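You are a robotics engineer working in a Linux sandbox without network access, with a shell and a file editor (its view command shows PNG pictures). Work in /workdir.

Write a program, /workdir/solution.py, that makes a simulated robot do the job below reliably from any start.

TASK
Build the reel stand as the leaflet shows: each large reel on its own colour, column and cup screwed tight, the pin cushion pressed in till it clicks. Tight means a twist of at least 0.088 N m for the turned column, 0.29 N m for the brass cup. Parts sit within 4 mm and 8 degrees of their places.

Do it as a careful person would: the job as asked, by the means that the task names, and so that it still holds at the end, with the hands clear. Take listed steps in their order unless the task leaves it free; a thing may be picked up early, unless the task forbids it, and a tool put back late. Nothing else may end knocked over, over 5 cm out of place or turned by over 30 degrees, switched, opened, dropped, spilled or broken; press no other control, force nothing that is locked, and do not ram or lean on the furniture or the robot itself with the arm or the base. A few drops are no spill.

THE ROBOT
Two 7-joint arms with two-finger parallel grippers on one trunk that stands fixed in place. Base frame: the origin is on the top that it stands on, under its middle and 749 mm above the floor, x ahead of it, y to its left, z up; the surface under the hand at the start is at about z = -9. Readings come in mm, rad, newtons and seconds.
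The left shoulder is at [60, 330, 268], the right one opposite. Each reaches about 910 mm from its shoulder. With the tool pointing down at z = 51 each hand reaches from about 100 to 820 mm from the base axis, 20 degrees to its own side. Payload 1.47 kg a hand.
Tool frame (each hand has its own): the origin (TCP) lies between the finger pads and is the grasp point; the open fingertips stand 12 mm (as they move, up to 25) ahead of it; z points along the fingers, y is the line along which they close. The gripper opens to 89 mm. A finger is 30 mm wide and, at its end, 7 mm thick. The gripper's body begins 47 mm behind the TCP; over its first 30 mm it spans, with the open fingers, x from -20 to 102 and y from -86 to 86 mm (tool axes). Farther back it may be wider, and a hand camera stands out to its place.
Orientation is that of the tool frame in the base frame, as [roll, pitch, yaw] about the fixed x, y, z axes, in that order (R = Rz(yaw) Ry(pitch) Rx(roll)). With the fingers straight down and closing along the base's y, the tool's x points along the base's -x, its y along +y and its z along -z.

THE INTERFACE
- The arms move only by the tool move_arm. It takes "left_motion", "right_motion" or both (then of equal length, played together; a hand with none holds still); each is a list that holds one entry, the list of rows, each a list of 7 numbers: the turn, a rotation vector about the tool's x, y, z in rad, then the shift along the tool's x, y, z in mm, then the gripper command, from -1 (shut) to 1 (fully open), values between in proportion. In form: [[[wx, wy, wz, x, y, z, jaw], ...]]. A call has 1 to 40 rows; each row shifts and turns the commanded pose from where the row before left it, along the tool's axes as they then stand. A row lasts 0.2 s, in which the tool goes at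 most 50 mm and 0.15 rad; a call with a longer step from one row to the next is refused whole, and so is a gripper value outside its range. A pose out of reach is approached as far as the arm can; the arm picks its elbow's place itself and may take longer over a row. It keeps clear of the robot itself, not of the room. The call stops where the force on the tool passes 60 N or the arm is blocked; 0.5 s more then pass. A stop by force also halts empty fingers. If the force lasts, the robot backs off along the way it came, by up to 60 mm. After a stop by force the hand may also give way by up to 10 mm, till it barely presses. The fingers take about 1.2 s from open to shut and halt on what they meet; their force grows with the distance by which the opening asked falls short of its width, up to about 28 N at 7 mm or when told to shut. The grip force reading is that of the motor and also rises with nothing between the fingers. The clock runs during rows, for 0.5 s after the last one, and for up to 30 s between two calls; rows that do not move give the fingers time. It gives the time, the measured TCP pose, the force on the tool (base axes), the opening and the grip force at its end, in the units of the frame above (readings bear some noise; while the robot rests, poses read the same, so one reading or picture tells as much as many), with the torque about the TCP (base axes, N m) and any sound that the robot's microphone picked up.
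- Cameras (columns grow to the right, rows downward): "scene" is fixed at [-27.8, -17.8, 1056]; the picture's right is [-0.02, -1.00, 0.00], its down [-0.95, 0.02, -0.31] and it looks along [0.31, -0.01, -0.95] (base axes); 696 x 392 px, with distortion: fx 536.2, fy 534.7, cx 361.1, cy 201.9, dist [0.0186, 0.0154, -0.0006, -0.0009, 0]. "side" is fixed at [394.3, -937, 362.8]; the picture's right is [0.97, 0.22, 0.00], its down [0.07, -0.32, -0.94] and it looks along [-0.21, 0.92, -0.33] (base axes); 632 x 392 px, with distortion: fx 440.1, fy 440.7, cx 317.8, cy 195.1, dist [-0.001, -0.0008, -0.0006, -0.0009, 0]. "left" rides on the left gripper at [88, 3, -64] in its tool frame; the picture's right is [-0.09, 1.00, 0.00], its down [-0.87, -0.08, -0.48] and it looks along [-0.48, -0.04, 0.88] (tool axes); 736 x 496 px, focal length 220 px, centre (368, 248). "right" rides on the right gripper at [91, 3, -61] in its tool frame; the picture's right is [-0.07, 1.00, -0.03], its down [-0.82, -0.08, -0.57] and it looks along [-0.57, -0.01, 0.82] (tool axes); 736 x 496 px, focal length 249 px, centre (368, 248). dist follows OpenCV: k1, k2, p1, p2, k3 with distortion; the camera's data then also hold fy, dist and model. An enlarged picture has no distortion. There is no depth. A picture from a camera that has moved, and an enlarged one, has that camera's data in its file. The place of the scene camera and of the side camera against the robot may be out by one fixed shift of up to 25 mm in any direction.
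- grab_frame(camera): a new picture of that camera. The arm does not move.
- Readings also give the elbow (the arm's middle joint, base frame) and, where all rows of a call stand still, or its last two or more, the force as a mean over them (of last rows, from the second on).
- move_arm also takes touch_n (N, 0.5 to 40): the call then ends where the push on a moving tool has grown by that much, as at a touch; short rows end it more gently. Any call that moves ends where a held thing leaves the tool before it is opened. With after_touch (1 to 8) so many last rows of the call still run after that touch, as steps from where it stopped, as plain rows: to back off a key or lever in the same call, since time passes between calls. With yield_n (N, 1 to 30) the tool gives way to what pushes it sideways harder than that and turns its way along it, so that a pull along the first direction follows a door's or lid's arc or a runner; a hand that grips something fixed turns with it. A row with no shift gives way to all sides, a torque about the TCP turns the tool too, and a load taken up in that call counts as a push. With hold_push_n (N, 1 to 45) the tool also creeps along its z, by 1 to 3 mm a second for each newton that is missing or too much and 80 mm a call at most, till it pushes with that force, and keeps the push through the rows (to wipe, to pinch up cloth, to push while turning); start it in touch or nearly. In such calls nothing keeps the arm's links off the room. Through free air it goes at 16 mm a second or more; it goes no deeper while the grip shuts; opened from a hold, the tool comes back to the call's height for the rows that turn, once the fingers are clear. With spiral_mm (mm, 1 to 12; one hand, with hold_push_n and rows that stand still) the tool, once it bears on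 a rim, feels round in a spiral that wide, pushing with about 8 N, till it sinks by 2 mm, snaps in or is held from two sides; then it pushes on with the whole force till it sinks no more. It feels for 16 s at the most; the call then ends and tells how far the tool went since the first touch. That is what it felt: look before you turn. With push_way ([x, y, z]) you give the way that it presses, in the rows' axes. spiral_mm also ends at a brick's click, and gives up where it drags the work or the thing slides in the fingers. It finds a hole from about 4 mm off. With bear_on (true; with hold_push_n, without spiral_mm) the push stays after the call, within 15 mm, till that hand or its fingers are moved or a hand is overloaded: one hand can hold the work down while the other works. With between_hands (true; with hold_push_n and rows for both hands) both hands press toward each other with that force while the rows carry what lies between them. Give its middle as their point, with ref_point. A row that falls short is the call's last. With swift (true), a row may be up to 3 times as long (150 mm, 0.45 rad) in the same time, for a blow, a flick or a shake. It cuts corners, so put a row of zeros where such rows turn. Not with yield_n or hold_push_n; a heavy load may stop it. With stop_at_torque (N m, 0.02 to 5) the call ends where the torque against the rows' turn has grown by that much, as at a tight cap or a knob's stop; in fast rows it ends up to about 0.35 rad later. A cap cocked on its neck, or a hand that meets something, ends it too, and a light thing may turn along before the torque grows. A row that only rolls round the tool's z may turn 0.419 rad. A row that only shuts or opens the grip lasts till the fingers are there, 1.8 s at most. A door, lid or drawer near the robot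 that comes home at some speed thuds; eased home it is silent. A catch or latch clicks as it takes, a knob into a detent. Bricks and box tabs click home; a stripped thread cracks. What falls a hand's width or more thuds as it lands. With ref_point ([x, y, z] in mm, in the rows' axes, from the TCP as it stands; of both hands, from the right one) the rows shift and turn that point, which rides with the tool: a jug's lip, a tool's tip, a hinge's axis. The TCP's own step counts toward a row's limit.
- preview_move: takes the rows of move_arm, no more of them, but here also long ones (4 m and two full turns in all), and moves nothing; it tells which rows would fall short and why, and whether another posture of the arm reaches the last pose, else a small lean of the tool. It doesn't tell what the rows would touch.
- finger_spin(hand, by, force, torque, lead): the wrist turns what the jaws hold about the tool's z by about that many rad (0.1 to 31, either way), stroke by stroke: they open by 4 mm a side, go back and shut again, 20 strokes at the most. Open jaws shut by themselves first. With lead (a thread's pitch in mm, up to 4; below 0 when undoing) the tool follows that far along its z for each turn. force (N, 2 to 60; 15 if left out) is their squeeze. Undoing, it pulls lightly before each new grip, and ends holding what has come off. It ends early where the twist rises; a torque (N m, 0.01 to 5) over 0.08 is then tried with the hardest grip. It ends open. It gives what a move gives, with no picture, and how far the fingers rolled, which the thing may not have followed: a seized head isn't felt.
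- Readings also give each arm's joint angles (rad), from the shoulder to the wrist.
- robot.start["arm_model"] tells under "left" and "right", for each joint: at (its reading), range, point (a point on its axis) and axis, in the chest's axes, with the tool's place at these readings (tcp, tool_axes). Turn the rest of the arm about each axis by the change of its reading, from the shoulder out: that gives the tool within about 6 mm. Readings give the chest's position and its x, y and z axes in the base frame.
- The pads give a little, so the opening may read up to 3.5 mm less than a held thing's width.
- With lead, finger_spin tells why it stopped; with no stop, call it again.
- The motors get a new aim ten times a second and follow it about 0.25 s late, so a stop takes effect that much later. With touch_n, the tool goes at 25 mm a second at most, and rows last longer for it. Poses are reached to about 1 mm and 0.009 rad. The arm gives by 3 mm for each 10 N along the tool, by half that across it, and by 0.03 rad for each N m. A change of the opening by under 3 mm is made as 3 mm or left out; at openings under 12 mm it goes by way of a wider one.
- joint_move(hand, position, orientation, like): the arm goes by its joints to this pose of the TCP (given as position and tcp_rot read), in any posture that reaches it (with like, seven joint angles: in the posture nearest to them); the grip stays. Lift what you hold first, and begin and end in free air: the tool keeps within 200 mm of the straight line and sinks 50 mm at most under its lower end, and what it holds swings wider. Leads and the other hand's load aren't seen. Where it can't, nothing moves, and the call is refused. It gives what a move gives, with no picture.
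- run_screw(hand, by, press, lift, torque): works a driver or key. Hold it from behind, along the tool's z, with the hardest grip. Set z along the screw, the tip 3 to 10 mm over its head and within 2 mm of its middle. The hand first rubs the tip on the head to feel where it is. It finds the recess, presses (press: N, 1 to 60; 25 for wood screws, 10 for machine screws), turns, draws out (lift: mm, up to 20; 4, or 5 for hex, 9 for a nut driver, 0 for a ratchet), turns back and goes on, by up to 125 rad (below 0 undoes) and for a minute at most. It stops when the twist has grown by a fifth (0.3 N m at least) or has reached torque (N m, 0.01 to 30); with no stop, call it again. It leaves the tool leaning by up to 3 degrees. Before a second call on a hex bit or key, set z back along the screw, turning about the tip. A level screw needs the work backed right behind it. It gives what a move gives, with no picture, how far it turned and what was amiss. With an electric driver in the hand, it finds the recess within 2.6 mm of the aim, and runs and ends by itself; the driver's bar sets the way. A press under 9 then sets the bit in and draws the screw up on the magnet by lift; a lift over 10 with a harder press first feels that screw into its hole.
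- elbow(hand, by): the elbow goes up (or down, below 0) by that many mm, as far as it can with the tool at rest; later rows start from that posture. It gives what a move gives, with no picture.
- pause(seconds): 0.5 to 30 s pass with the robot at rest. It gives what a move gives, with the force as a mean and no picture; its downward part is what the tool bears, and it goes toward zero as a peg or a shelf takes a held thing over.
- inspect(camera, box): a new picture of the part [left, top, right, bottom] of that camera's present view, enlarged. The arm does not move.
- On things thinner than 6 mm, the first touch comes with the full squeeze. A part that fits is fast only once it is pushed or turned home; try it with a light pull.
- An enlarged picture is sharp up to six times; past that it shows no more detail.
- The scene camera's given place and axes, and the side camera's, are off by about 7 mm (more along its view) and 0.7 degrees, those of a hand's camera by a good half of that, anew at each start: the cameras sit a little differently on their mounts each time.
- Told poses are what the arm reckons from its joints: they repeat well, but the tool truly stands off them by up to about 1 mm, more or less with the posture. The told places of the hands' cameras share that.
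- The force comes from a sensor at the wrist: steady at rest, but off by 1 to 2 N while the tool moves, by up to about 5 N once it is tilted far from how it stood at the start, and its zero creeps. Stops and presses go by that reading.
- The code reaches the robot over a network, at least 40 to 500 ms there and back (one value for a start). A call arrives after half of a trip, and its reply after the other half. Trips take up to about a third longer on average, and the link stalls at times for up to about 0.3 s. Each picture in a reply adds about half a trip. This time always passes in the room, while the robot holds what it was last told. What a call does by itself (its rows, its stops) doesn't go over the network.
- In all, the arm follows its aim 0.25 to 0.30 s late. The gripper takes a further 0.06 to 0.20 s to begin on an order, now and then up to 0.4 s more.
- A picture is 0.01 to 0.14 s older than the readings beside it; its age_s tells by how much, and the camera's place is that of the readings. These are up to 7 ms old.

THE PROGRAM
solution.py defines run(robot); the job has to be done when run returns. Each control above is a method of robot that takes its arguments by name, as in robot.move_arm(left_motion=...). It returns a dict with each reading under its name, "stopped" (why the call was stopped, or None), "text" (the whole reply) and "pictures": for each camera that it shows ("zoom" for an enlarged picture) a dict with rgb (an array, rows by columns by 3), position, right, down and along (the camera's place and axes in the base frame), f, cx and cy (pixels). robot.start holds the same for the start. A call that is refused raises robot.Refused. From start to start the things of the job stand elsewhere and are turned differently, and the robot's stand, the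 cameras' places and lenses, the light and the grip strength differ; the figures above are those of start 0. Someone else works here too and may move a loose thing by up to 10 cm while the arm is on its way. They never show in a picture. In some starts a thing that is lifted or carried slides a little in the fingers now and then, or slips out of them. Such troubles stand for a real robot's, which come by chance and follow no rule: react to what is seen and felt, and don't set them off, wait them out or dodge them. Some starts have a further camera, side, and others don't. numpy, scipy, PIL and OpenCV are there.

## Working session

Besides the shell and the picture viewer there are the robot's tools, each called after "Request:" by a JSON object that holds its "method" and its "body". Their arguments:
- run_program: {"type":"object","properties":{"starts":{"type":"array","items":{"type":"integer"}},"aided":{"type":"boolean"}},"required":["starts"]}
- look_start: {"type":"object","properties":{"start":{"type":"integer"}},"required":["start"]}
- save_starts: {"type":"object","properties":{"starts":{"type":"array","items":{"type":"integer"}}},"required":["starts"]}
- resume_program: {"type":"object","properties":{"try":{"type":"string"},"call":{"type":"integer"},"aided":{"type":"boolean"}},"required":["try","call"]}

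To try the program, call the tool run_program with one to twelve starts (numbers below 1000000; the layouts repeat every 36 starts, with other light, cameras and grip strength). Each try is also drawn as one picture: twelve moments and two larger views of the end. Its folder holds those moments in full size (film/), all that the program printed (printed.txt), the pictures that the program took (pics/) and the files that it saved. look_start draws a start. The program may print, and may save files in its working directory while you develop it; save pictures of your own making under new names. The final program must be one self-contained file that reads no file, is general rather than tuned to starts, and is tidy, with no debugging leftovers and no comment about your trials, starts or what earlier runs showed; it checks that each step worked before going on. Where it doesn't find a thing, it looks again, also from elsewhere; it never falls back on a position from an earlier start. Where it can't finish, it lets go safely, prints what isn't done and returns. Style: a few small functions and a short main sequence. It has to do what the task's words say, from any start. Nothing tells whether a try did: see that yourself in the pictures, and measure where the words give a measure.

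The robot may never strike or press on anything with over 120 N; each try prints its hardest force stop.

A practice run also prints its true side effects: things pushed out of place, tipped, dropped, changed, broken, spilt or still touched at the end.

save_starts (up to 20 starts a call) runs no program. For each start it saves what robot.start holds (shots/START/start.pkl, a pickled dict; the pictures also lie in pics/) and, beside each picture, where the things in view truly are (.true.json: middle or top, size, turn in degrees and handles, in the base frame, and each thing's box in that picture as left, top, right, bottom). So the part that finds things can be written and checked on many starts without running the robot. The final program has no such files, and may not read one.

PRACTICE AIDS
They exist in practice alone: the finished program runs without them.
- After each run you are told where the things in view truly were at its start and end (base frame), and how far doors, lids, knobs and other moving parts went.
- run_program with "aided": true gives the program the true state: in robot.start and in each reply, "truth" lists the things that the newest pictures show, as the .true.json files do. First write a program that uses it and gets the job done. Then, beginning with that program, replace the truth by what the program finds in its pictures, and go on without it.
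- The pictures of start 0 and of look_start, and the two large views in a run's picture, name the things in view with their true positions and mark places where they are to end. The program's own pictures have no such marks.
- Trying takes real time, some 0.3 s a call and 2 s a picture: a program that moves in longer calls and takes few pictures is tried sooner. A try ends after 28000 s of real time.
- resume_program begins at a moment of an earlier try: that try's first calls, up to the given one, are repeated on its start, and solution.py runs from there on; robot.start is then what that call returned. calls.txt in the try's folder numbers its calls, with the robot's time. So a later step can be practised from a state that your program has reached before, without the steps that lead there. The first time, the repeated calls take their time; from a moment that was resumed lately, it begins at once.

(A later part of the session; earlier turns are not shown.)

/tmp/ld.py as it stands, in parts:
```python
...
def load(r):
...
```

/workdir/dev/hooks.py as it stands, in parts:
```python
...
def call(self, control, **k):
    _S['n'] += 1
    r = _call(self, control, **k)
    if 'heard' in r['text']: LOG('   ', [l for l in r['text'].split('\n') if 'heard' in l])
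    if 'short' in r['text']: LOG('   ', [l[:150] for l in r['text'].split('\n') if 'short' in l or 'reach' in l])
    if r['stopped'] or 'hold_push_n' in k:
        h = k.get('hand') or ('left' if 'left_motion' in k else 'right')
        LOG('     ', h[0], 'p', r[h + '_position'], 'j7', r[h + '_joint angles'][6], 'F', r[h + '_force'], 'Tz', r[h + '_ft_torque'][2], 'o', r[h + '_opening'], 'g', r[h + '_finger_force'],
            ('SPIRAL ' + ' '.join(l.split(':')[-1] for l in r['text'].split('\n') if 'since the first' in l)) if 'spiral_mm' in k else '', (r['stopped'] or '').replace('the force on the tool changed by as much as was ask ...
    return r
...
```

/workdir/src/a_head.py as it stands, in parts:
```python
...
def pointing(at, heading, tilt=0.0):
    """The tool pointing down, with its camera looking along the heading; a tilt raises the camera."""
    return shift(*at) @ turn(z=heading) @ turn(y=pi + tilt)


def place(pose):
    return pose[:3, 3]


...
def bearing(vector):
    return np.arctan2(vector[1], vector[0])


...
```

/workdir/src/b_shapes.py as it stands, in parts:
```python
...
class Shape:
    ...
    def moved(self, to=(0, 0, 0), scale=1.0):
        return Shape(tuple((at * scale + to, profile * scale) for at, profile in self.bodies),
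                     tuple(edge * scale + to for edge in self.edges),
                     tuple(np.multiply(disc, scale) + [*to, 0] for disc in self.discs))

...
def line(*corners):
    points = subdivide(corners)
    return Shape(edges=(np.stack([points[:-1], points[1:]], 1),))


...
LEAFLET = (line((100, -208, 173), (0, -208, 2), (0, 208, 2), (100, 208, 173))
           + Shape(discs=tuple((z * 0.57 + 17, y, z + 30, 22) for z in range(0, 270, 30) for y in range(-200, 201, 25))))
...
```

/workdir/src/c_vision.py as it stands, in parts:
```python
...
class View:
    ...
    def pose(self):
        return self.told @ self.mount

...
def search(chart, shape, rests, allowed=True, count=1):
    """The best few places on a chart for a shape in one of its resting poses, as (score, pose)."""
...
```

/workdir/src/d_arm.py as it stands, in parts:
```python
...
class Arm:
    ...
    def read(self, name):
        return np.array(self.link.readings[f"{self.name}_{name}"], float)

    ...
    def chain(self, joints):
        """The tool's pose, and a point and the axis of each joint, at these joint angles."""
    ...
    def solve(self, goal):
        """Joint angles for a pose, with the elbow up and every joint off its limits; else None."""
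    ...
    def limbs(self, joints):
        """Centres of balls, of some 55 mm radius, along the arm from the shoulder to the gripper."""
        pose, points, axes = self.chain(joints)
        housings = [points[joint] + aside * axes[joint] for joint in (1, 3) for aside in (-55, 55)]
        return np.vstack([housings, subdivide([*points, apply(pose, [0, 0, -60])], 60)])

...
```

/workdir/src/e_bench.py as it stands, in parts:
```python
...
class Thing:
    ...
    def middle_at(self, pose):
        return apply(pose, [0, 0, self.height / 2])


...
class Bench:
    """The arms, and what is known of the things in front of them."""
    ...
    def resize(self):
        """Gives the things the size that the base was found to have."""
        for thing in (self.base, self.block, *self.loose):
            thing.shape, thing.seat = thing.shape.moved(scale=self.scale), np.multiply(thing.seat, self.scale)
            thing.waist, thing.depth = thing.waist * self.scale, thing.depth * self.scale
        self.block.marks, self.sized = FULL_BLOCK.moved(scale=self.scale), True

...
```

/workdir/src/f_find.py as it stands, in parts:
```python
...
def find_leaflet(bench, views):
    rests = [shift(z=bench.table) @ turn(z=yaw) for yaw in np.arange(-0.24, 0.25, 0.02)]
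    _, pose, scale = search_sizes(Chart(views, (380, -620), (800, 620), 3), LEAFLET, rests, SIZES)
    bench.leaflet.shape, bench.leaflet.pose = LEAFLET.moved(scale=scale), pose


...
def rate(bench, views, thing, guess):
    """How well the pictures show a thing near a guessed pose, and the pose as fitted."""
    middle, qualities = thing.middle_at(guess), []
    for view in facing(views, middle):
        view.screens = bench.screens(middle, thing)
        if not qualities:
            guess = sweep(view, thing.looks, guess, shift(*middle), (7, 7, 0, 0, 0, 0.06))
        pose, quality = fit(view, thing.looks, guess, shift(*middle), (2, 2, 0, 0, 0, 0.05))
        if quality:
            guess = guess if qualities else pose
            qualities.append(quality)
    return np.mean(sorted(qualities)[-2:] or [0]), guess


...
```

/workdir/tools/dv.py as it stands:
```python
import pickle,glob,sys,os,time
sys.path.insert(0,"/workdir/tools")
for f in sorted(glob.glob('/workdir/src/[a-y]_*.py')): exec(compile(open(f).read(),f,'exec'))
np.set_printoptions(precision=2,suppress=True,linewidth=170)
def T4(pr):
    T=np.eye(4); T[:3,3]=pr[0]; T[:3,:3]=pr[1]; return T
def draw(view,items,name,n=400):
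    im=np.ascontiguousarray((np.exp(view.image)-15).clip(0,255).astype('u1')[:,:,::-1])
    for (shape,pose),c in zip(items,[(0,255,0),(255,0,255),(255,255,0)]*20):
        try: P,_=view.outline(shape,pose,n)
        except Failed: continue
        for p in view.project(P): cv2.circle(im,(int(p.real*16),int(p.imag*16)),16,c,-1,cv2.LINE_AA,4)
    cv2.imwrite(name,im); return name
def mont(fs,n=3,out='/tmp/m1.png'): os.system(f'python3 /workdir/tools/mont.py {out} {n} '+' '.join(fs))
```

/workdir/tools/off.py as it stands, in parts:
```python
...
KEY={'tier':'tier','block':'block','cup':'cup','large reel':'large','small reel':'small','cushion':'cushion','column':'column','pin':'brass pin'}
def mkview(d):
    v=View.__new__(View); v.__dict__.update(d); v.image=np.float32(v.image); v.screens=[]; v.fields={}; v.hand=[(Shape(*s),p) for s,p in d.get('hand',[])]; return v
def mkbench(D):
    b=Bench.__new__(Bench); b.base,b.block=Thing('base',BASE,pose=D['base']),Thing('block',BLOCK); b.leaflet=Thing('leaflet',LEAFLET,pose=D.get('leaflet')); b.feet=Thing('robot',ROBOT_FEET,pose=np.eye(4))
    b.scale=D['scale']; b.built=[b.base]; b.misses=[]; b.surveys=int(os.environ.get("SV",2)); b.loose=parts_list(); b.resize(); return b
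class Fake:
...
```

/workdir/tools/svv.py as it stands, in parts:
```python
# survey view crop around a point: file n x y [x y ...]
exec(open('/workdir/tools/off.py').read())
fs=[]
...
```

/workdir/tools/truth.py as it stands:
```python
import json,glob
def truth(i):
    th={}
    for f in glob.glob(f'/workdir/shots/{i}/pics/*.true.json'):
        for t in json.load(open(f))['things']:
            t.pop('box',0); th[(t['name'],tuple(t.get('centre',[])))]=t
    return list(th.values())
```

Request:
{"method": "run_program", "body": {"starts": [24,25,29,30,31,32,33,34,35], "aided": true}}

```text
start 24: the program ran to its end; ended at 188 s after 97 calls; force stops 0; side effects: none; picture: runs/026_start24/film.png
truly, at the start (base frame, mm): reel stand base middle [268.0, -90.0, 22.0], turned -105.0 degrees; large red reel middle [380.0, -39.0, 18.0], turned 65.0 degrees; large yellow reel middle [284.0, -459.0, 18.0], turned 99.0 degrees; large green reel middle [448.0, 104.0, 18.0], turned -127.0 degrees; large blue reel middle [284.0, -348.0, 18.0], turned -135.0 degrees; large pink reel middle [272.0, 167.0, 18.0], turned 154.0 degrees; upper tier middle [24.0, -161.0, 10.0], turned -34.0 degrees; brass pin middle [361.0, -275.0, 22.0], turned -58.0 degrees; small white reel middle [139.0, 115.0, 11.0], turned -10.0 degrees; brass pin middle [361.0, -308.0, 22.0], turned 12.0 degrees; small white reel middle [221.0, 67.0, 11.0], turned 119.0 degrees; brass pin middle [361.0, -342.0, 22.0], turned 50.0 degrees; small white reel middle [133.0, -463.0, 11.0], turned 3.0 degrees; brass pin middle [362.0, -376.0, 22.0], turned 36.0 degrees; small white reel middle [240.0, -297.0, 11.0], turned 1.0 degrees; turned column middle [248.0, 283.0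, 11.0], turned 175.0 degrees
truly, at the end (base frame, mm): reel stand base middle [268.0, -90.0, 22.0], turned -105.0 degrees; large red reel middle [380.0, -39.0, 18.0], turned 65.0 degrees; large yellow reel middle [284.0, -459.0, 18.0], turned 99.0 degrees; large green reel middle [448.0, 104.0, 18.0], turned -127.0 degrees; large blue reel middle [284.0, -348.0, 18.0], turned -135.0 degrees; large pink reel middle [272.0, 167.0, 18.0], turned 154.0 degrees; upper tier middle [24.0, -161.0, 10.0], turned -34.0 degrees; brass pin middle [361.0, -275.0, 22.0], turned -58.0 degrees; small white reel middle [139.0, 115.0, 11.0], turned -10.0 degrees; brass pin middle [361.0, -308.0, 22.0], turned 12.0 degrees; small white reel middle [221.0, 67.0, 11.0], turned 119.0 degrees; brass pin middle [361.0, -342.0, 22.0], turned 50.0 degrees; small white reel middle [133.0, -463.0, 11.0], turned 3.0 degrees; brass pin middle [362.0, -376.0, 22.0], turned 36.0 degrees; small white reel middle [240.0, -297.0, 11.0], turned 1.0 degrees; turned column middle [248.0, 283.0, 11.0], turned 175.0 degrees
Stopped, as survey only. Not done: column, large reel, large reel, large reel, large reel, large reel, tier, cup, pin, pin, pin, pin, small reel, small reel, small reel, small reel, cushion.

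start 25: the program ran to its end; ended at 158 s after 95 calls; force stops 0; side effects: none; picture: runs/026_start25/film.png
truly, at the start (base frame, mm): reel stand base middle [313.0, 12.0, 23.0], turned -94.0 degrees; large red reel middle [472.0, 111.0, 18.0], turned 21.0 degrees; large yellow reel middle [301.0, -333.0, 18.0], turned 52.0 degrees; large green reel middle [358.0, 203.0, 18.0], turned -179.0 degrees; large blue reel middle [150.0, 224.0, 18.0], turned -15.0 degrees; large pink reel middle [76.0, 155.0, 18.0], turned 123.0 degrees; upper tier middle [241.0, -200.0, 9.0], turned -67.0 degrees; brass pin middle [501.0, -83.0, 23.0], turned 9.0 degrees; small white reel middle [379.0, -195.0, 10.0], turned -84.0 degrees; brass pin middle [490.0, -121.0, 23.0], turned -33.0 degrees; small white reel middle [462.0, 311.0, 10.0], turned 23.0 degrees; brass pin middle [480.0, -158.0, 23.0], turned -90.0 degrees; small white reel middle [418.0, -291.0, 10.0], turned 55.0 degrees; brass pin middle [469.0, -195.0, 23.0], turned -6.0 degrees; turned column middle [195.0, 137.0, 10.0], turned -117.0 degrees; brass cup middle [390.0, -402.0, 10.0], turned 46.0 degrees
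truly, at the end (base frame, mm): reel stand base middle [313.0, 12.0, 23.0], turned -94.0 degrees; large red reel middle [472.0, 111.0, 18.0], turned 21.0 degrees; large yellow reel middle [301.0, -333.0, 18.0], turned 52.0 degrees; large green reel middle [358.0, 203.0, 18.0], turned -179.0 degrees; large blue reel middle [150.0, 224.0, 18.0], turned -15.0 degrees; large pink reel middle [76.0, 155.0, 18.0], turned 123.0 degrees; upper tier middle [241.0, -200.0, 9.0], turned -67.0 degrees; brass pin middle [501.0, -83.0, 23.0], turned 9.0 degrees; small white reel middle [379.0, -195.0, 10.0], turned -84.0 degrees; brass pin middle [490.0, -121.0, 23.0], turned -33.0 degrees; small white reel middle [462.0, 311.0, 10.0], turned 23.0 degrees; brass pin middle [480.0, -158.0, 23.0], turned -90.0 degrees; small white reel middle [418.0, -291.0, 10.0], turned 55.0 degrees; brass pin middle [469.0, -195.0, 23.0], turned -6.0 degrees; small white reel middle [156.0, 35.0, 10.0], turned 107.0 degrees; turned column middle [195.0, 137.0, 10.0], turned -117.0 degrees
Stopped, as survey only. Not done: column, large reel, large reel, large reel, large reel, large reel, tier, cup, pin, pin, pin, pin, small reel, small reel, small reel, small reel, cushion.

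start 29: the program ran to its end; ended at 155 s after 98 calls; force stops 0; side effects: none; picture: runs/026_start29/film.png
truly, at the start (base frame, mm): reel stand base middle [273.0, 69.0, 27.0], turned 121.0 degrees; large red reel middle [450.0, 71.0, 22.0], turned -116.0 degrees; large yellow reel middle [82.0, 31.0, 22.0], turned 69.0 degrees; large green reel middle [553.0, -235.0, 22.0], turned -94.0 degrees; large blue reel middle [461.0, -40.0, 22.0], turned -46.0 degrees; large pink reel middle [368.0, 240.0, 22.0], turned -10.0 degrees; upper tier middle [281.0, -136.0, 14.0], turned -92.0 degrees; brass pin middle [413.0, -125.0, 27.0], turned 97.0 degrees; small white reel middle [149.0, -262.0, 15.0], turned -163.0 degrees; brass pin middle [404.0, -159.0, 27.0], turned 87.0 degrees; small white reel middle [304.0, -342.0, 15.0], turned 170.0 degrees; brass pin middle [395.0, -193.0, 27.0], turned -156.0 degrees; small white reel middle [553.0, 333.0, 15.0], turned 54.0 degrees; brass pin middle [385.0, -228.0, 27.0], turned 63.0 degrees; small white reel middle [517.0, 232.0, 15.0], turned 74.0 degrees; turned column middle [520.0, 89.0, 15.0], turned -87.0 degrees
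truly, at the end (base frame, mm): reel stand base middle [273.0, 69.0, 27.0], turned 121.0 degrees; large red reel middle [450.0, 71.0, 22.0], turned -116.0 degrees; large yellow reel middle [82.0, 31.0, 22.0], turned 69.0 degrees; large green reel middle [553.0, -235.0, 22.0], turned -94.0 degrees; large blue reel middle [461.0, -40.0, 22.0], turned -46.0 degrees; large pink reel middle [368.0, 240.0, 22.0], turned -10.0 degrees; upper tier middle [281.0, -136.0, 14.0], turned -92.0 degrees; brass pin middle [413.0, -125.0, 27.0], turned 97.0 degrees; small white reel middle [149.0, -262.0, 15.0], turned -163.0 degrees; brass pin middle [404.0, -159.0, 27.0], turned 87.0 degrees; small white reel middle [304.0, -342.0, 15.0], turned 170.0 degrees; brass pin middle [395.0, -193.0, 27.0], turned -156.0 degrees; small white reel middle [553.0, 333.0, 15.0], turned 54.0 degrees; brass pin middle [385.0, -228.0, 27.0], turned 63.0 degrees; small white reel middle [517.0, 232.0, 15.0], turned 74.0 degrees; turned column middle [520.0, 89.0, 15.0], turned -87.0 degrees
Stopped, as survey only. Not done: column, large reel, large reel, large reel, large reel, large reel, tier, cup, pin, pin, pin, pin, small reel, small reel, small reel, small reel, cushion.

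start 30: the program ran to its end; ended at 38 s after 24 calls; force stops 0; side effects: none; picture: runs/026_start30/film.png
truly, at the start (base frame, mm): reel stand base middle [233.0, -126.0, 25.0], turned -133.0 degrees; large red reel middle [348.0, 54.0, 20.0], turned 127.0 degrees; large yellow reel middle [432.0, -444.0, 20.0], turned 68.0 degrees; large green reel middle [451.0, -517.0, 20.0], turned -59.0 degrees; large blue reel middle [220.0, 96.0, 20.0], turned 52.0 degrees; large pink reel middle [216.0, 238.0, 20.0], turned -61.0 degrees; upper tier middle [136.0, -566.0, 12.0], turned 72.0 degrees; brass pin middle [375.0, -319.0, 25.0], turned -123.0 degrees; small white reel middle [392.0, 105.0, 13.0], turned -50.0 degrees; brass pin middle [371.0, -356.0, 25.0], turned -79.0 degrees; small white reel middle [283.0, -428.0, 13.0], turned 172.0 degrees; brass pin middle [367.0, -393.0, 25.0], turned 79.0 degrees; small white reel middle [417.0, -76.0, 13.0], turned 79.0 degrees; brass pin middle [363.0, -431.0, 25.0], turned 44.0 degrees; small white reel middle [520.0, -441.0, 13.0], turned -18.0 degrees; turned column middle [438.0, -157.0, 13.0], turned 55.0 degrees
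truly, at the end (base frame, mm): reel stand base middle [233.0, -126.0, 25.0], turned -133.0 degrees; large red reel middle [348.0, 54.0, 20.0], turned 127.0 degrees; large yellow reel middle [432.0, -444.0, 20.0], turned 68.0 degrees; large green reel middle [451.0, -517.0, 20.0], turned -59.0 degrees; large blue reel middle [220.0, 96.0, 20.0], turned 52.0 degrees; large pink reel middle [216.0, 238.0, 20.0], turned -61.0 degrees; upper tier middle [136.0, -566.0, 12.0], turned 72.0 degrees; brass pin middle [375.0, -319.0, 25.0], turned -123.0 degrees; small white reel middle [392.0, 105.0, 13.0], turned -50.0 degrees; brass pin middle [371.0, -356.0, 25.0], turned -79.0 degrees; small white reel middle [283.0, -428.0, 13.0], turned 172.0 degrees; brass pin middle [367.0, -393.0, 25.0], turned 79.0 degrees; small white reel middle [417.0, -76.0, 13.0], turned 79.0 degrees; brass pin middle [363.0, -431.0, 25.0], turned 44.0 degrees; small white reel middle [520.0, -441.0, 13.0], turned -18.0 degrees; turned column middle [438.0, -157.0, 13.0], turned 55.0 degrees
Stopped, as stopped (left hand): the arm was blocked (forearm on something outside); the commanded pose is now the measured one. Not done: column, large reel, large reel, large reel, large reel, large reel, tier, cup, pin, pin, pin, pin, small reel, small reel, small reel, small reel, cushion.

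start 31: the program ran to its end; ended at 152 s after 98 calls; force stops 0; side effects: none; picture: runs/026_start31/film.png
truly, at the start (base frame, mm): reel stand base middle [254.0, 21.0, 24.0], turned 96.0 degrees; large red reel middle [319.0, -212.0, 19.0], turned -98.0 degrees; large yellow reel middle [360.0, 211.0, 19.0], turned -99.0 degrees; large green reel middle [177.0, 178.0, 19.0], turned 169.0 degrees; large blue reel middle [382.0, 357.0, 19.0], turned 137.0 degrees; large pink reel middle [330.0, 310.0, 19.0], turned 76.0 degrees; upper tier middle [217.0, -232.0, 11.0], turned 170.0 degrees; brass pin middle [375.0, -83.0, 24.0], turned -142.0 degrees; small white reel middle [76.0, 147.0, 12.0], turned 138.0 degrees; brass pin middle [376.0, -116.0, 24.0], turned 152.0 degrees; small white reel middle [118.0, -35.0, 12.0], turned -24.0 degrees; brass pin middle [377.0, -150.0, 24.0], turned 170.0 degrees; small white reel middle [168.0, 240.0, 12.0], turned -173.0 degrees; brass pin middle [378.0, -184.0, 24.0], turned -13.0 degrees; small white reel middle [361.0, -380.0, 12.0], turned -104.0 degrees; turned column middle [394.0, 54.0, 12.0], turned 75.0 degrees
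truly, at the end (base frame, mm): reel stand base middle [254.0, 21.0, 24.0], turned 96.0 degrees; large red reel middle [319.0, -212.0, 19.0], turned -98.0 degrees; large yellow reel middle [360.0, 211.0, 19.0], turned -99.0 degrees; large green reel middle [177.0, 178.0, 19.0], turned 169.0 degrees; large blue reel middle [382.0, 357.0, 19.0], turned 137.0 degrees; large pink reel middle [330.0, 310.0, 19.0], turned 76.0 degrees; upper tier middle [217.0, -232.0, 11.0], turned 170.0 degrees; brass pin middle [375.0, -83.0, 24.0], turned -142.0 degrees; small white reel middle [76.0, 147.0, 12.0], turned 138.0 degrees; brass pin middle [376.0, -116.0, 24.0], turned 152.0 degrees; small white reel middle [118.0, -35.0, 12.0], turned -24.0 degrees; brass pin middle [377.0, -150.0, 24.0], turned 170.0 degrees; small white reel middle [168.0, 240.0, 12.0], turned -173.0 degrees; brass pin middle [378.0, -184.0, 24.0], turned -13.0 degrees; small white reel middle [361.0, -380.0, 12.0], turned -104.0 degrees; turned column middle [394.0, 54.0, 12.0], turned 75.0 degrees
Stopped, as survey only. Not done: column, large reel, large reel, large reel, large reel, large reel, tier, cup, pin, pin, pin, pin, small reel, small reel, small reel, small reel, cushion.

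start 32: the program ran to its end; ended at 134 s after 94 calls; force stops 0; side effects: none; picture: runs/026_start32/film.png
truly, at the start (base frame, mm): reel stand base middle [279.0, 170.0, 20.0], turned -7.0 degrees; large red reel middle [486.0, 315.0, 15.0], turned 3.0 degrees; large yellow reel middle [420.0, 149.0, 15.0], turned -117.0 degrees; large green reel middle [426.0, 295.0, 15.0], turned 15.0 degrees; large blue reel middle [398.0, 75.0, 15.0], turned 6.0 degrees; large pink reel middle [481.0, 69.0, 15.0], turned -82.0 degrees; upper tier middle [198.0, -51.0, 7.0], turned 85.0 degrees; brass pin middle [385.0, -38.0, 20.0], turned 39.0 degrees; small white reel middle [192.0, -202.0, 8.0], turned 166.0 degrees; brass pin middle [374.0, -72.0, 20.0], turned -22.0 degrees; small white reel middle [369.0, 311.0, 8.0], turned 109.0 degrees; brass pin middle [363.0, -106.0, 20.0], turned -141.0 degrees; small white reel middle [304.0, -182.0, 8.0], turned -131.0 degrees; brass pin middle [352.0, -140.0, 20.0], turned 16.0 degrees; small white reel middle [459.0, -43.0, 8.0], turned 120.0 degrees; turned column middle [272.0, 339.0, 8.0], turned 180.0 degrees
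truly, at the end (base frame, mm): reel stand base middle [279.0, 170.0, 20.0], turned -7.0 degrees; large red reel middle [486.0, 315.0, 15.0], turned 3.0 degrees; large yellow reel middle [420.0, 149.0, 15.0], turned -117.0 degrees; large green reel middle [426.0, 295.0, 15.0], turned 15.0 degrees; large blue reel middle [398.0, 75.0, 15.0], turned 6.0 degrees; large pink reel middle [481.0, 69.0, 15.0], turned -82.0 degrees; upper tier middle [198.0, -51.0, 7.0], turned 85.0 degrees; brass pin middle [385.0, -38.0, 20.0], turned 39.0 degrees; small white reel middle [192.0, -202.0, 8.0], turned 166.0 degrees; brass pin middle [374.0, -72.0, 20.0], turned -22.0 degrees; small white reel middle [369.0, 311.0, 8.0], turned 109.0 degrees; brass pin middle [363.0, -106.0, 20.0], turned -141.0 degrees; small white reel middle [304.0, -182.0, 8.0], turned -131.0 degrees; brass pin middle [352.0, -140.0, 20.0], turned 16.0 degrees; small white reel middle [459.0, -43.0, 8.0], turned 120.0 degrees; turned column middle [272.0, 339.0, 8.0], turned 180.0 degrees
Stopped, as survey only. Not done: column, large reel, large reel, large reel, large reel, large reel, tier, cup, pin, pin, pin, pin, small reel, small reel, small reel, small reel, cushion.

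start 33: the program ran to its end; ended at 141 s after 99 calls; force stops 0; side effects: none; picture: runs/026_start33/film.png
truly, at the start (base frame, mm): reel stand base middle [271.0, -73.0, 25.0], turned -101.0 degrees; large red reel middle [337.0, 144.0, 20.0], turned 91.0 degrees; large yellow reel middle [325.0, 241.0, 20.0], turned 102.0 degrees; large green reel middle [274.0, -381.0, 20.0], turned -21.0 degrees; large blue reel middle [432.0, -141.0, 20.0], turned -26.0 degrees; large pink reel middle [219.0, 174.0, 20.0], turned 120.0 degrees; upper tier middle [213.0, -256.0, 12.0], turned 70.0 degrees; brass pin middle [423.0, -246.0, 25.0], turned 69.0 degrees; small white reel middle [482.0, -200.0, 13.0], turned -73.0 degrees; brass pin middle [418.0, -281.0, 25.0], turned -135.0 degrees; small white reel middle [151.0, 94.0, 13.0], turned 127.0 degrees; brass pin middle [413.0, -316.0, 25.0], turned -145.0 degrees; small white reel middle [53.0, 226.0, 13.0], turned -162.0 degrees; brass pin middle [408.0, -351.0, 25.0], turned -53.0 degrees; small white reel middle [174.0, -463.0, 13.0], turned -3.0 degrees; turned column middle [428.0, -10.0, 13.0], turned 178.0 degrees
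truly, at the end (base frame, mm): reel stand base middle [271.0, -73.0, 25.0], turned -101.0 degrees; large red reel middle [337.0, 144.0, 20.0], turned 91.0 degrees; large yellow reel middle [325.0, 241.0, 20.0], turned 102.0 degrees; large green reel middle [274.0, -381.0, 20.0], turned -21.0 degrees; large blue reel middle [432.0, -141.0, 20.0], turned -26.0 degrees; large pink reel middle [219.0, 174.0, 20.0], turned 120.0 degrees; upper tier middle [213.0, -256.0, 12.0], turned 70.0 degrees; brass pin middle [423.0, -246.0, 25.0], turned 69.0 degrees; small white reel middle [482.0, -200.0, 13.0], turned -73.0 degrees; brass pin middle [418.0, -281.0, 25.0], turned -135.0 degrees; small white reel middle [151.0, 94.0, 13.0], turned 127.0 degrees; brass pin middle [413.0, -316.0, 25.0], turned -145.0 degrees; small white reel middle [53.0, 226.0, 13.0], turned -162.0 degrees; brass pin middle [408.0, -351.0, 25.0], turned -53.0 degrees; small white reel middle [174.0, -463.0, 13.0], turned -3.0 degrees; turned column middle [428.0, -10.0, 13.0], turned 178.0 degrees
Stopped, as survey only. Not done: column, large reel, large reel, large reel, large reel, large reel, tier, cup, pin, pin, pin, pin, small reel, small reel, small reel, small reel, cushion.

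start 34: the program ran to its end; ended at 161 s after 90 calls; force stops 0; side effects: none; picture: runs/026_start34/film.png
truly, at the start (base frame, mm): reel stand base middle [320.0, 165.0, 28.0], turned -92.0 degrees; large red reel middle [153.0, 96.0, 23.0], turned -139.0 degrees; large yellow reel middle [475.0, 102.0, 23.0], turned 155.0 degrees; large green reel middle [344.0, 414.0, 23.0], turned 134.0 degrees; large blue reel middle [524.0, -229.0, 23.0], turned -135.0 degrees; large pink reel middle [257.0, 421.0, 23.0], turned -31.0 degrees; upper tier middle [168.0, -27.0, 14.0], turned -35.0 degrees; brass pin middle [386.0, -15.0, 28.0], turned -143.0 degrees; small white reel middle [328.0, -208.0, 15.0], turned 101.0 degrees; brass pin middle [381.0, -52.0, 28.0], turned -121.0 degrees; small white reel middle [366.0, 325.0, 15.0], turned 104.0 degrees; brass pin middle [376.0, -90.0, 28.0], turned 27.0 degrees; small white reel middle [164.0, -218.0, 15.0], turned 39.0 degrees; brass pin middle [371.0, -127.0, 28.0], turned 46.0 degrees; small white reel middle [518.0, 394.0, 15.0], turned -168.0 degrees; turned column middle [470.0, 198.0, 15.0], turned -30.0 degrees
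truly, at the end (base frame, mm): reel stand base middle [320.0, 165.0, 28.0], turned -92.0 degrees; large red reel middle [153.0, 96.0, 23.0], turned -139.0 degrees; large yellow reel middle [475.0, 102.0, 23.0], turned 155.0 degrees; large green reel middle [344.0, 414.0, 23.0], turned 134.0 degrees; large blue reel middle [524.0, -229.0, 23.0], turned -135.0 degrees; large pink reel middle [257.0, 421.0, 23.0], turned -31.0 degrees; upper tier middle [168.0, -27.0, 14.0], turned -35.0 degrees; brass pin middle [386.0, -15.0, 28.0], turned -143.0 degrees; small white reel middle [328.0, -208.0, 15.0], turned 101.0 degrees; brass pin middle [381.0, -52.0, 28.0], turned -121.0 degrees; small white reel middle [366.0, 325.0, 15.0], turned 104.0 degrees; brass pin middle [376.0, -90.0, 28.0], turned 27.0 degrees; small white reel middle [164.0, -218.0, 15.0], turned 39.0 degrees; brass pin middle [371.0, -127.0, 28.0], turned 46.0 degrees; small white reel middle [518.0, 394.0, 15.0], turned -168.0 degrees; turned column middle [470.0, 198.0, 15.0], turned -30.0 degrees
Stopped, as survey only. Not done: column, large reel, large reel, large reel, large reel, large reel, tier, cup, pin, pin, pin, pin, small reel, small reel, small reel, small reel, cushion.

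start 35: the program ran to its end; ended at 171 s after 97 calls; force stops 0; side effects: none; picture: runs/026_start35/film.png
truly, at the start (base frame, mm): reel stand base middle [295.0, 9.0, 27.0], turned -92.0 degrees; large red reel middle [110.0, 149.0, 22.0], turned -80.0 degrees; large yellow reel middle [311.0, 180.0, 22.0], turned -59.0 degrees; large green reel middle [184.0, 404.0, 22.0], turned -135.0 degrees; large blue reel middle [342.0, -458.0, 22.0], turned -133.0 degrees; large pink reel middle [155.0, -390.0, 22.0], turned -56.0 degrees; upper tier middle [221.0, -168.0, 14.0], turned 34.0 degrees; brass pin middle [396.0, -135.0, 27.0], turned -139.0 degrees; small white reel middle [212.0, -355.0, 15.0], turned -50.0 degrees; brass pin middle [397.0, -171.0, 27.0], turned 174.0 degrees; small white reel middle [538.0, -358.0, 15.0], turned -131.0 degrees; brass pin middle [399.0, -207.0, 27.0], turned 82.0 degrees; small white reel middle [400.0, 369.0, 15.0], turned 63.0 degrees; brass pin middle [400.0, -244.0, 27.0], turned 5.0 degrees; small white reel middle [411.0, 101.0, 15.0], turned 116.0 degrees; turned column middle [196.0, 253.0, 15.0], turned 170.0 degrees
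truly, at the end (base frame, mm): reel stand base middle [295.0, 9.0, 27.0], turned -92.0 degrees; large red reel middle [110.0, 149.0, 22.0], turned -80.0 degrees; large yellow reel middle [311.0, 180.0, 22.0], turned -59.0 degrees; large green reel middle [184.0, 404.0, 22.0], turned -135.0 degrees; large blue reel middle [342.0, -458.0, 22.0], turned -133.0 degrees; large pink reel middle [155.0, -390.0, 22.0], turned -56.0 degrees; upper tier middle [221.0, -168.0, 14.0], turned 34.0 degrees; brass pin middle [396.0, -135.0, 27.0], turned -139.0 degrees; small white reel middle [212.0, -355.0, 15.0], turned -50.0 degrees; brass pin middle [397.0, -171.0, 27.0], turned 174.0 degrees; small white reel middle [538.0, -358.0, 15.0], turned -131.0 degrees; brass pin middle [399.0, -207.0, 27.0], turned 82.0 degrees; small white reel middle [400.0, 369.0, 15.0], turned 63.0 degrees; brass pin middle [400.0, -244.0, 27.0], turned 5.0 degrees; small white reel middle [411.0, 101.0, 15.0], turned 116.0 degrees; turned column middle [196.0, 253.0, 15.0], turned 170.0 degrees
Stopped, as survey only. Not done: column, large reel, large reel, large reel, large reel, large reel, tier, cup, pin, pin, pin, pin, small reel, small reel, small reel, small reel, cushion.
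```

```bash
cd /workdir && cat runs/026_start30/log.txt | cut -c1-250; cat runs/026_start30/calls.txt | tr '\n' ';'; ls runs/026_start30/film shots/30/pics
```

```text
11   done clear_hands
19       l p [420.0, 261.5, 398.8] j7 0.211 F [0.2, -0.2, 0.3] Tz 0.01 o 88.8 g 0.1   the arm was blocked (forearm on somethi
19 FAILED in glide stopped (left hand): the arm was blocked (forearm on something outside); the commanded pose is now the measured one q 0.00
19 FAILED in overlook stopped (left hand): the arm was blocked (forearm on something outside); the commanded pose is now the measured one q 0.00
19 FAILED in survey stopped (left hand): the arm was blocked (forearm on something outside); the commanded pose is now the measured one q 0.00
24   done clear_hands
1 0.2 s grab_frame;2 0.8 s grab_frame;3 3.0 s move_arm;4 4.3 s move_arm;5 5.5 s move_arm;6 6.6 s move_arm;7 10.3 s joint_move;8 11.5 s move_arm;9 14.7 s joint_move;10 18.9 s joint_move;11 20.8 s move_arm;12 21.9 s move_arm;13 23.5 s joint_move;14 24.6 s move_arm;15 24.9 s inspect;16 26.7 s joint_move;17 27.8 s move_arm;18 28.2 s inspect;19 30.8 s joint_move;20 32.0 s move_arm;21 33.1 s move_arm;22 35.2 s move_arm;23 37.0 s joint_move;24 38.1 s move_arm;runs/026_start30/film:
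00_0s.png
01_5s.png
02_5s.png
03_12s.png
04_19s.png
05_19s.png
06_25s.png
07_25s.png
08_31s.png
09_37s.png
10_37s.png
11_38s.png

shots/30/pics:
000_left.json
000_left.png
000_left.true.json
000_right.json
000_right.png
000_right.true.json
000_scene.json
000_scene.png
000_scene.true.json
000_side.json
000_side.png
000_side.true.json
```

View /workdir/runs/026_start30/film.png

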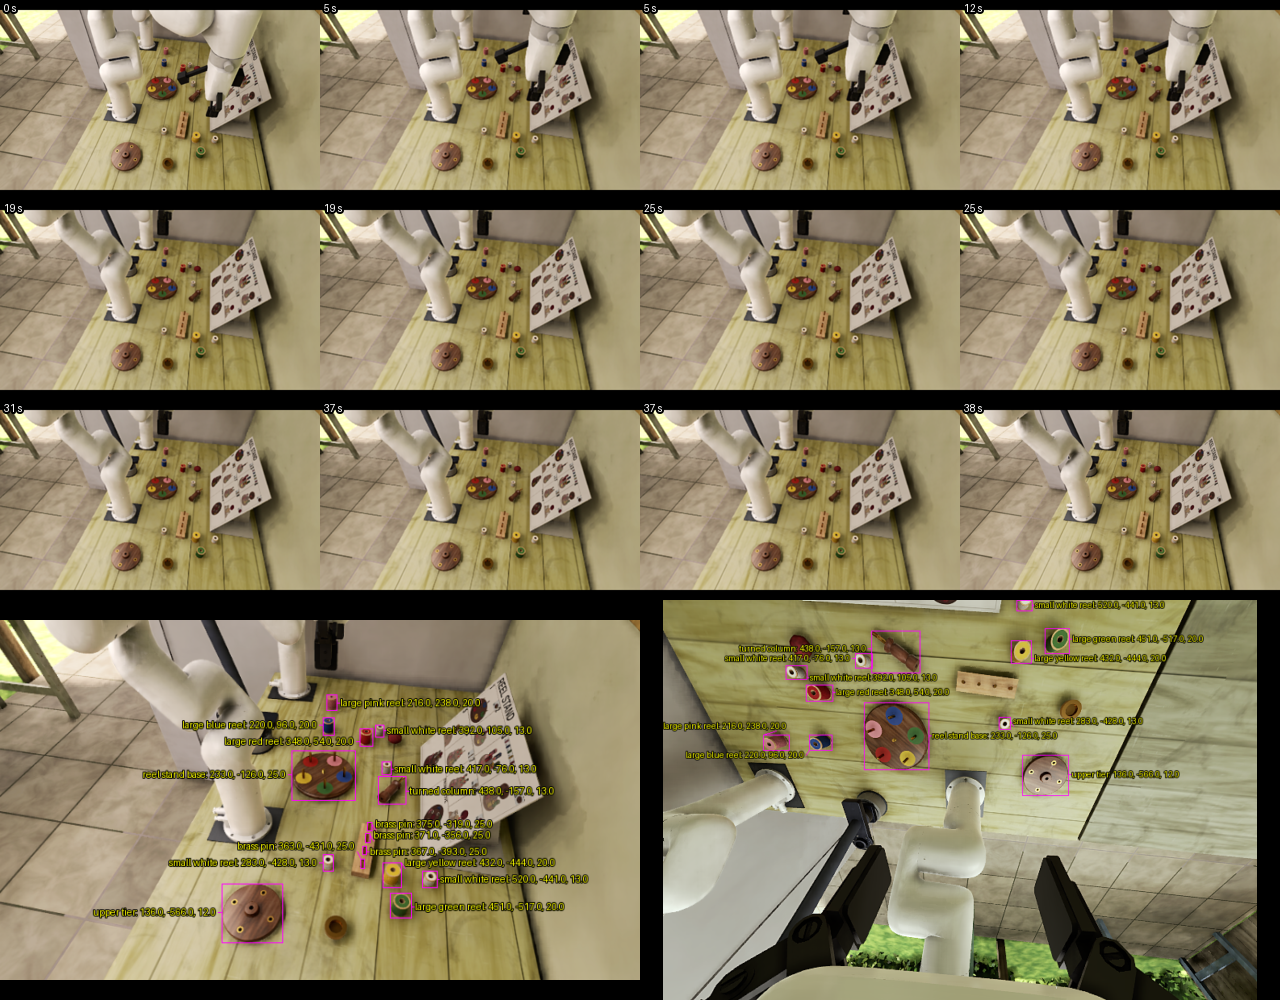

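```bash
cd /workdir && cat > /tmp/w.py <<'E'
exec(open('/workdir/tools/off.py').read())
b=Bench(Fake(30)); a=b.arms[0]
print(a.model['point'],a.model['axis'],a.model['at'],a.model['range'],sep='\n')
for name,T in [('block',pointing((420,261.5,399),pi,.35)),('home',a.home)]+[((x,y),pointing((x,y,400),pi,t)) for x,y,t in((330,360,0),(400,360,.35),(400,110,.35),(310,110,0))]:
    j=a.solve(T); p,P,A=a.chain(j); print(name,j,'elbow',P[3],A[3],'max y',a.limbs(j)[:,1].max()+55)
ims=[]
for i in range(36):
    im=cv2.imread(f'shots/{i}/pics/000_scene.png'); c=pickle.load(open(f'shots/{i}/start.pkl','rb'))['pictures']['scene']
    R=np.array([c['right'],c['down'],c['along']])
    for y in(-400,400,-500,500):
        q=(np.array([[0,y,-5],[600,y,-5]])-c['position'])@R.T; q=q[:,:2]/q[:,2:]*c['f']+[c['cx'],c['cy']]
        cv2.line(im,tuple(map(int,q[0])),tuple(map(int,q[1])),(0,255,0),1)
    im=cv2.resize(im,(320,190),interpolation=cv2.INTER_AREA); cv2.putText(im,str(i),(150,20),0,.7,(0,0,255),2); ims.append(im)
cv2.imwrite('/tmp/m1.png',np.vstack([np.hstack(ims[k:k+6]) for k in range(0,36,6)]))
E
python3 /tmp/w.py
```

```text
[[ 60.  330.    0. ]
 [ 60.  330.    0. ]
 [129.6 315.1 284.2]
 [170.1 283.7 272.7]
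 [448.   72.8 232.4]
 [448.   72.8 232.4]
 [507.4  25.5 135.4]]
[[ 0.    0.   -1.  ]
 [ 0.21  0.98  0.  ]
 [-0.24  0.05 -0.97]
 [ 0.59  0.8  -0.1 ]
 [-0.74  0.59  0.33]
 [ 0.62  0.78 -0.  ]
 [ 0.   -0.    1.  ]]
[ 0.21  0.25  0.44  1.69 -0.11  1.24 -2.47]
[[-3.05  3.05]
 [-2.02  2.06]
 [-3.05  3.05]
 [-0.05  3.16]
 [-3.05  3.05]
 [-1.66  3.11]
 [-3.05  3.05]]
block [ 0.24 -0.64  0.    2.23 -0.09  1.21  0.25] elbow [-68.22 360.76 534.8 ] [0.23 0.97 0.  ] max y 469.2407355548411
home [-0.09 -0.67  0.    1.8   0.    2.01 -0.09] elbow [-80.69 316.56 529.93] [-0.09  1.    0.  ] max y 439.6520361354136
(330, 360) [-0.11 -0.65  0.    2.12  0.    1.68 -0.11] elbow [-75.61 314.89 532.51] [-0.11  0.99  0.  ] max y 439.56343573990927
(400, 360) [-0.11 -0.73  0.    2.28  0.04  1.24 -0.12] elbow [-94.32 312.44 521.89] [-0.11  0.99  0.  ] max y 439.5489169607602
(400, 110) [ 0.69 -0.46  0.    2.08 -0.23  1.25  0.74] elbow [ -3.4  382.8  553.93] [0.64 0.77 0.  ] max y 480.05540639670255
(310, 110) [ 0.72 -0.46  0.    1.98  0.    1.62  0.72] elbow [ -1.35 383.97 554.16] [0.66 0.75 0.  ] max y 480.257056541077
```

View /tmp/m1.png

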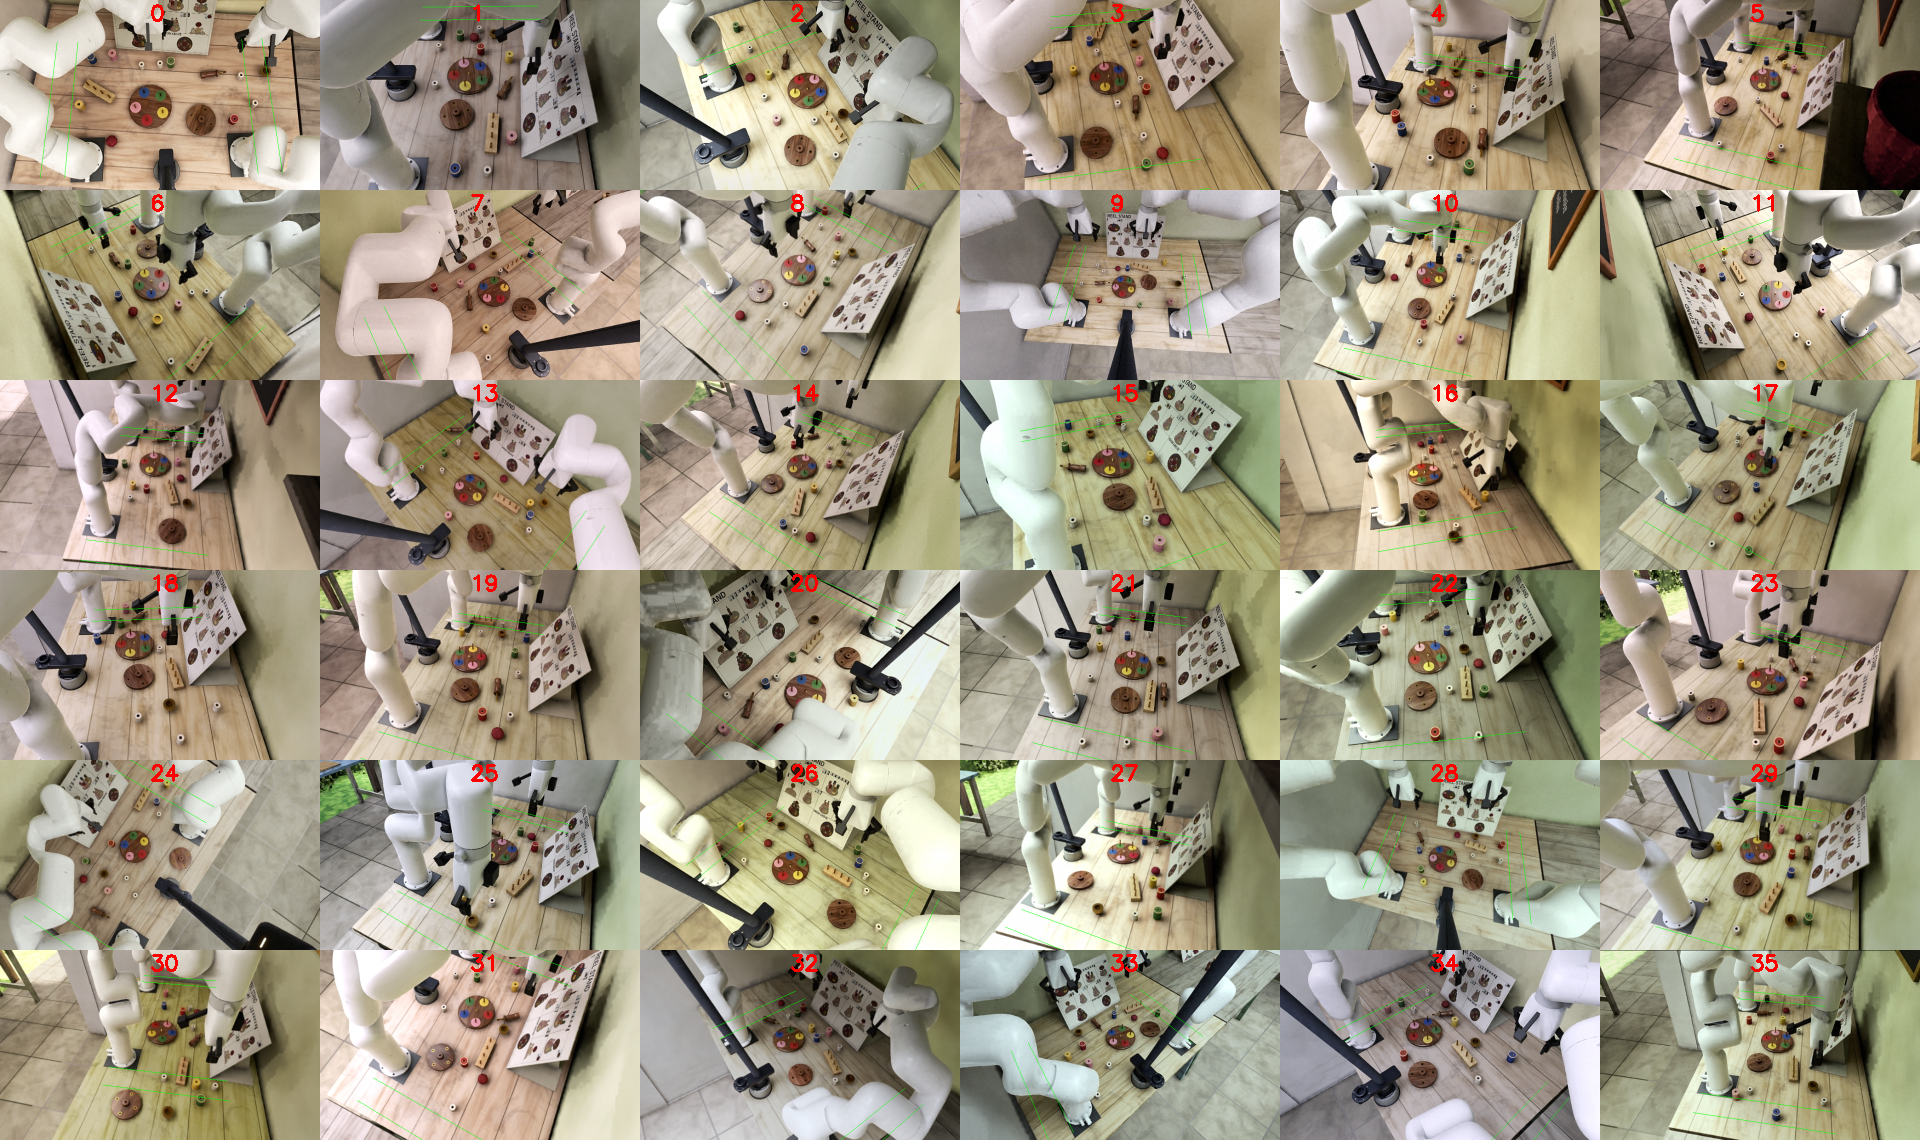

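```bash
cd /workdir && mkdir -p lay && python3 - <<'E'
import glob,pickle,re
for f in sorted(glob.glob('runs/019_start3/sv1.pkl')+glob.glob('runs/02[0456]*/sv1.pkl')+['runs/024_start163/sv2.pkl']):
    n=int(re.search(r'start(\d+)',f).group(1))%36; D=pickle.load(open(f,'rb')); D.pop('views'); D['file']=f; pickle.dump(D,open(f'lay/{n}.pkl','wb'))
    if any(p is None for p in D['found']): print(n,'missing',[i for i,p in enumerate(D['found']) if p is None])
E
ls lay | wc -l
cat > /tmp/lf.py <<'E'
exec(open('/workdir/tools/off.py').read())
for n in map(int,sys.argv[1:]):
    if not os.path.exists(f'lay/{n}.pkl'): continue
    L=pickle.load(open(f'lay/{n}.pkl','rb')); D=pickle.load(open(L['file'],'rb')); b=mkbench(D); find_leaflet(b,[mkview(d) for d in D['views']])
    L['leaflet']=b.leaflet.pose; L['lscale']=b.leaflet.shape.discs[0][3]/22; pickle.dump(L,open(f'lay/{n}.pkl','wb'))
    T=truth(n); err=[]
    for t,p in zip(b.loose,D['found'][1:]):
        c=[norm(t.middle_at(p)[:2]-x['centre'][:2]) for x in T if KEY[t.name] in x['name']]
        if c and min(c)>5: err.append((t.name,t.middle_at(p)[:2].round(),round(min(c))))
    print(n,place(b.leaflet.pose)[:2],'%.2f'%L['lscale'],'%.0f'%np.degrees(bearing(b.leaflet.pose[:,0])),err,flush=True)
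E
export OMP_NUM_THREADS=1 OPENBLAS_NUM_THREADS=1; (python3 /tmp/lf.py $(seq 0 17) > /tmp/a.txt & python3 /tmp/lf.py $(seq 18 35) > /tmp/b.txt; wait); cat /tmp/a.txt /tmp/b.txt
```

```text
7 missing [2]
35
0 [524.   7.] 1.06 -7 []
1 [461. -59.] 0.98 -5 []
2 [512.  58.] 1.04 -0 []
3 [554.  -5.] 0.98 6 []
4 [470. 118.] 0.98 -5 []
5 [515. -26.] 0.98 -2 []
6 [551.  64.] 1.00 -1 []
18 [476. 163.] 1.04 -1 []
19 [527.  22.] 1.00 5 []
20 [437.  82.] 1.06 -7 []
21 [530.   4.] 0.98 1 []
22 [554.  -8.] 0.94 -2 []
23 [557. -92.] 0.96 -1 []
24 [ 479. -161.] 0.96 -0 []
25 [548.  -5.] 0.96 13 [('small reel', array([156.,  34.]), 320)]
26 [536. 175.] 1.08 -2 []
27 [506. 556.] 1.02 7 []
28 [509. -59.] 1.00 -3 []
29 [557.  79.] 1.00 -5 []
31 [473.  73.] 1.08 1 []
32 [536. 106.] 1.04 -2 []
33 [524. -68.] 1.02 6 []
34 [566. 157.] 0.96 -5 []
35 [503.  37.] 0.96 -9 []Traceback (most recent call last):
  File "/tmp/lf.py", line 8, in <module>
    c=[norm(t.middle_at(p)[:2]-x['centre'][:2]) for x in T if KEY[t.name] in x['name']]
            ~~~~~~~~~~~^^^
  File "/workdir/src/e_bench.py", line 35, in middle_at
    return apply(pose, [0, 0, self.height / 2])
  File "/workdir/src/a_head.py", line 62, in apply
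    return np.asarray(points) @ pose[:3, :3].T + place(pose)
                                ~~~~^^^^^^^^
TypeError: 'NoneType' object is not subscriptable
```

```bash
cd /workdir && sed -i 's/        c=\[norm/        if p is None: continue\n        c=[norm/' /tmp/lf.py; export OMP_NUM_THREADS=1 OPENBLAS_NUM_THREADS=1; (python3 /tmp/lf.py $(seq 7 17) > /tmp/a.txt & SV=1 tools/tf runs/020_start151/sv1.pkl; wait); cat /tmp/a.txt; cat > /tmp/l2.py <<'E'
exec(open('/workdir/tools/off.py').read())
L=pickle.load(open(f'lay/{sys.argv[1]}.pkl','rb')); D=pickle.load(open(L['file'],'rb')); V=[mkview(d) for d in D['views']]
mont([draw(V[i],[(LEAFLET.moved(scale=L['lscale']),L['leaflet'])],f'/tmp/l{i}.png') for i in(1,2,6,5)],4)
E
python3 /tmp/l2.py 27
```

```text
rt151/sv1 24s tier 96 > 28 | block 95 > 72 | colum 89L > 63L | cup 90 > 60 | cushi 97 > 56 | large 86 85 85 82 34 > 30 | small 94 85 80 80 > 42 | pin 95 94 94 94 > 79L
7 [ 560. -176.] 0.96 1 []
8 [560.   4.] 0.96 5 []
9 [506.  -5.] 0.96 -0 []
10 [557.  64.] 1.08 -6 []
11 [557. -17.] 0.96 1 []
12 [503. 160.] 1.06 2 []
13 [512. 121.] 1.02 -3 []
14 [542. -29.] 1.10 -3 [('column', array([227., 227.]), 10)]
15 [545.  37.] 1.06 -1 []
16 [509. -32.] 1.04 -1 []
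17 [536.  58.] 1.04 1 []
```

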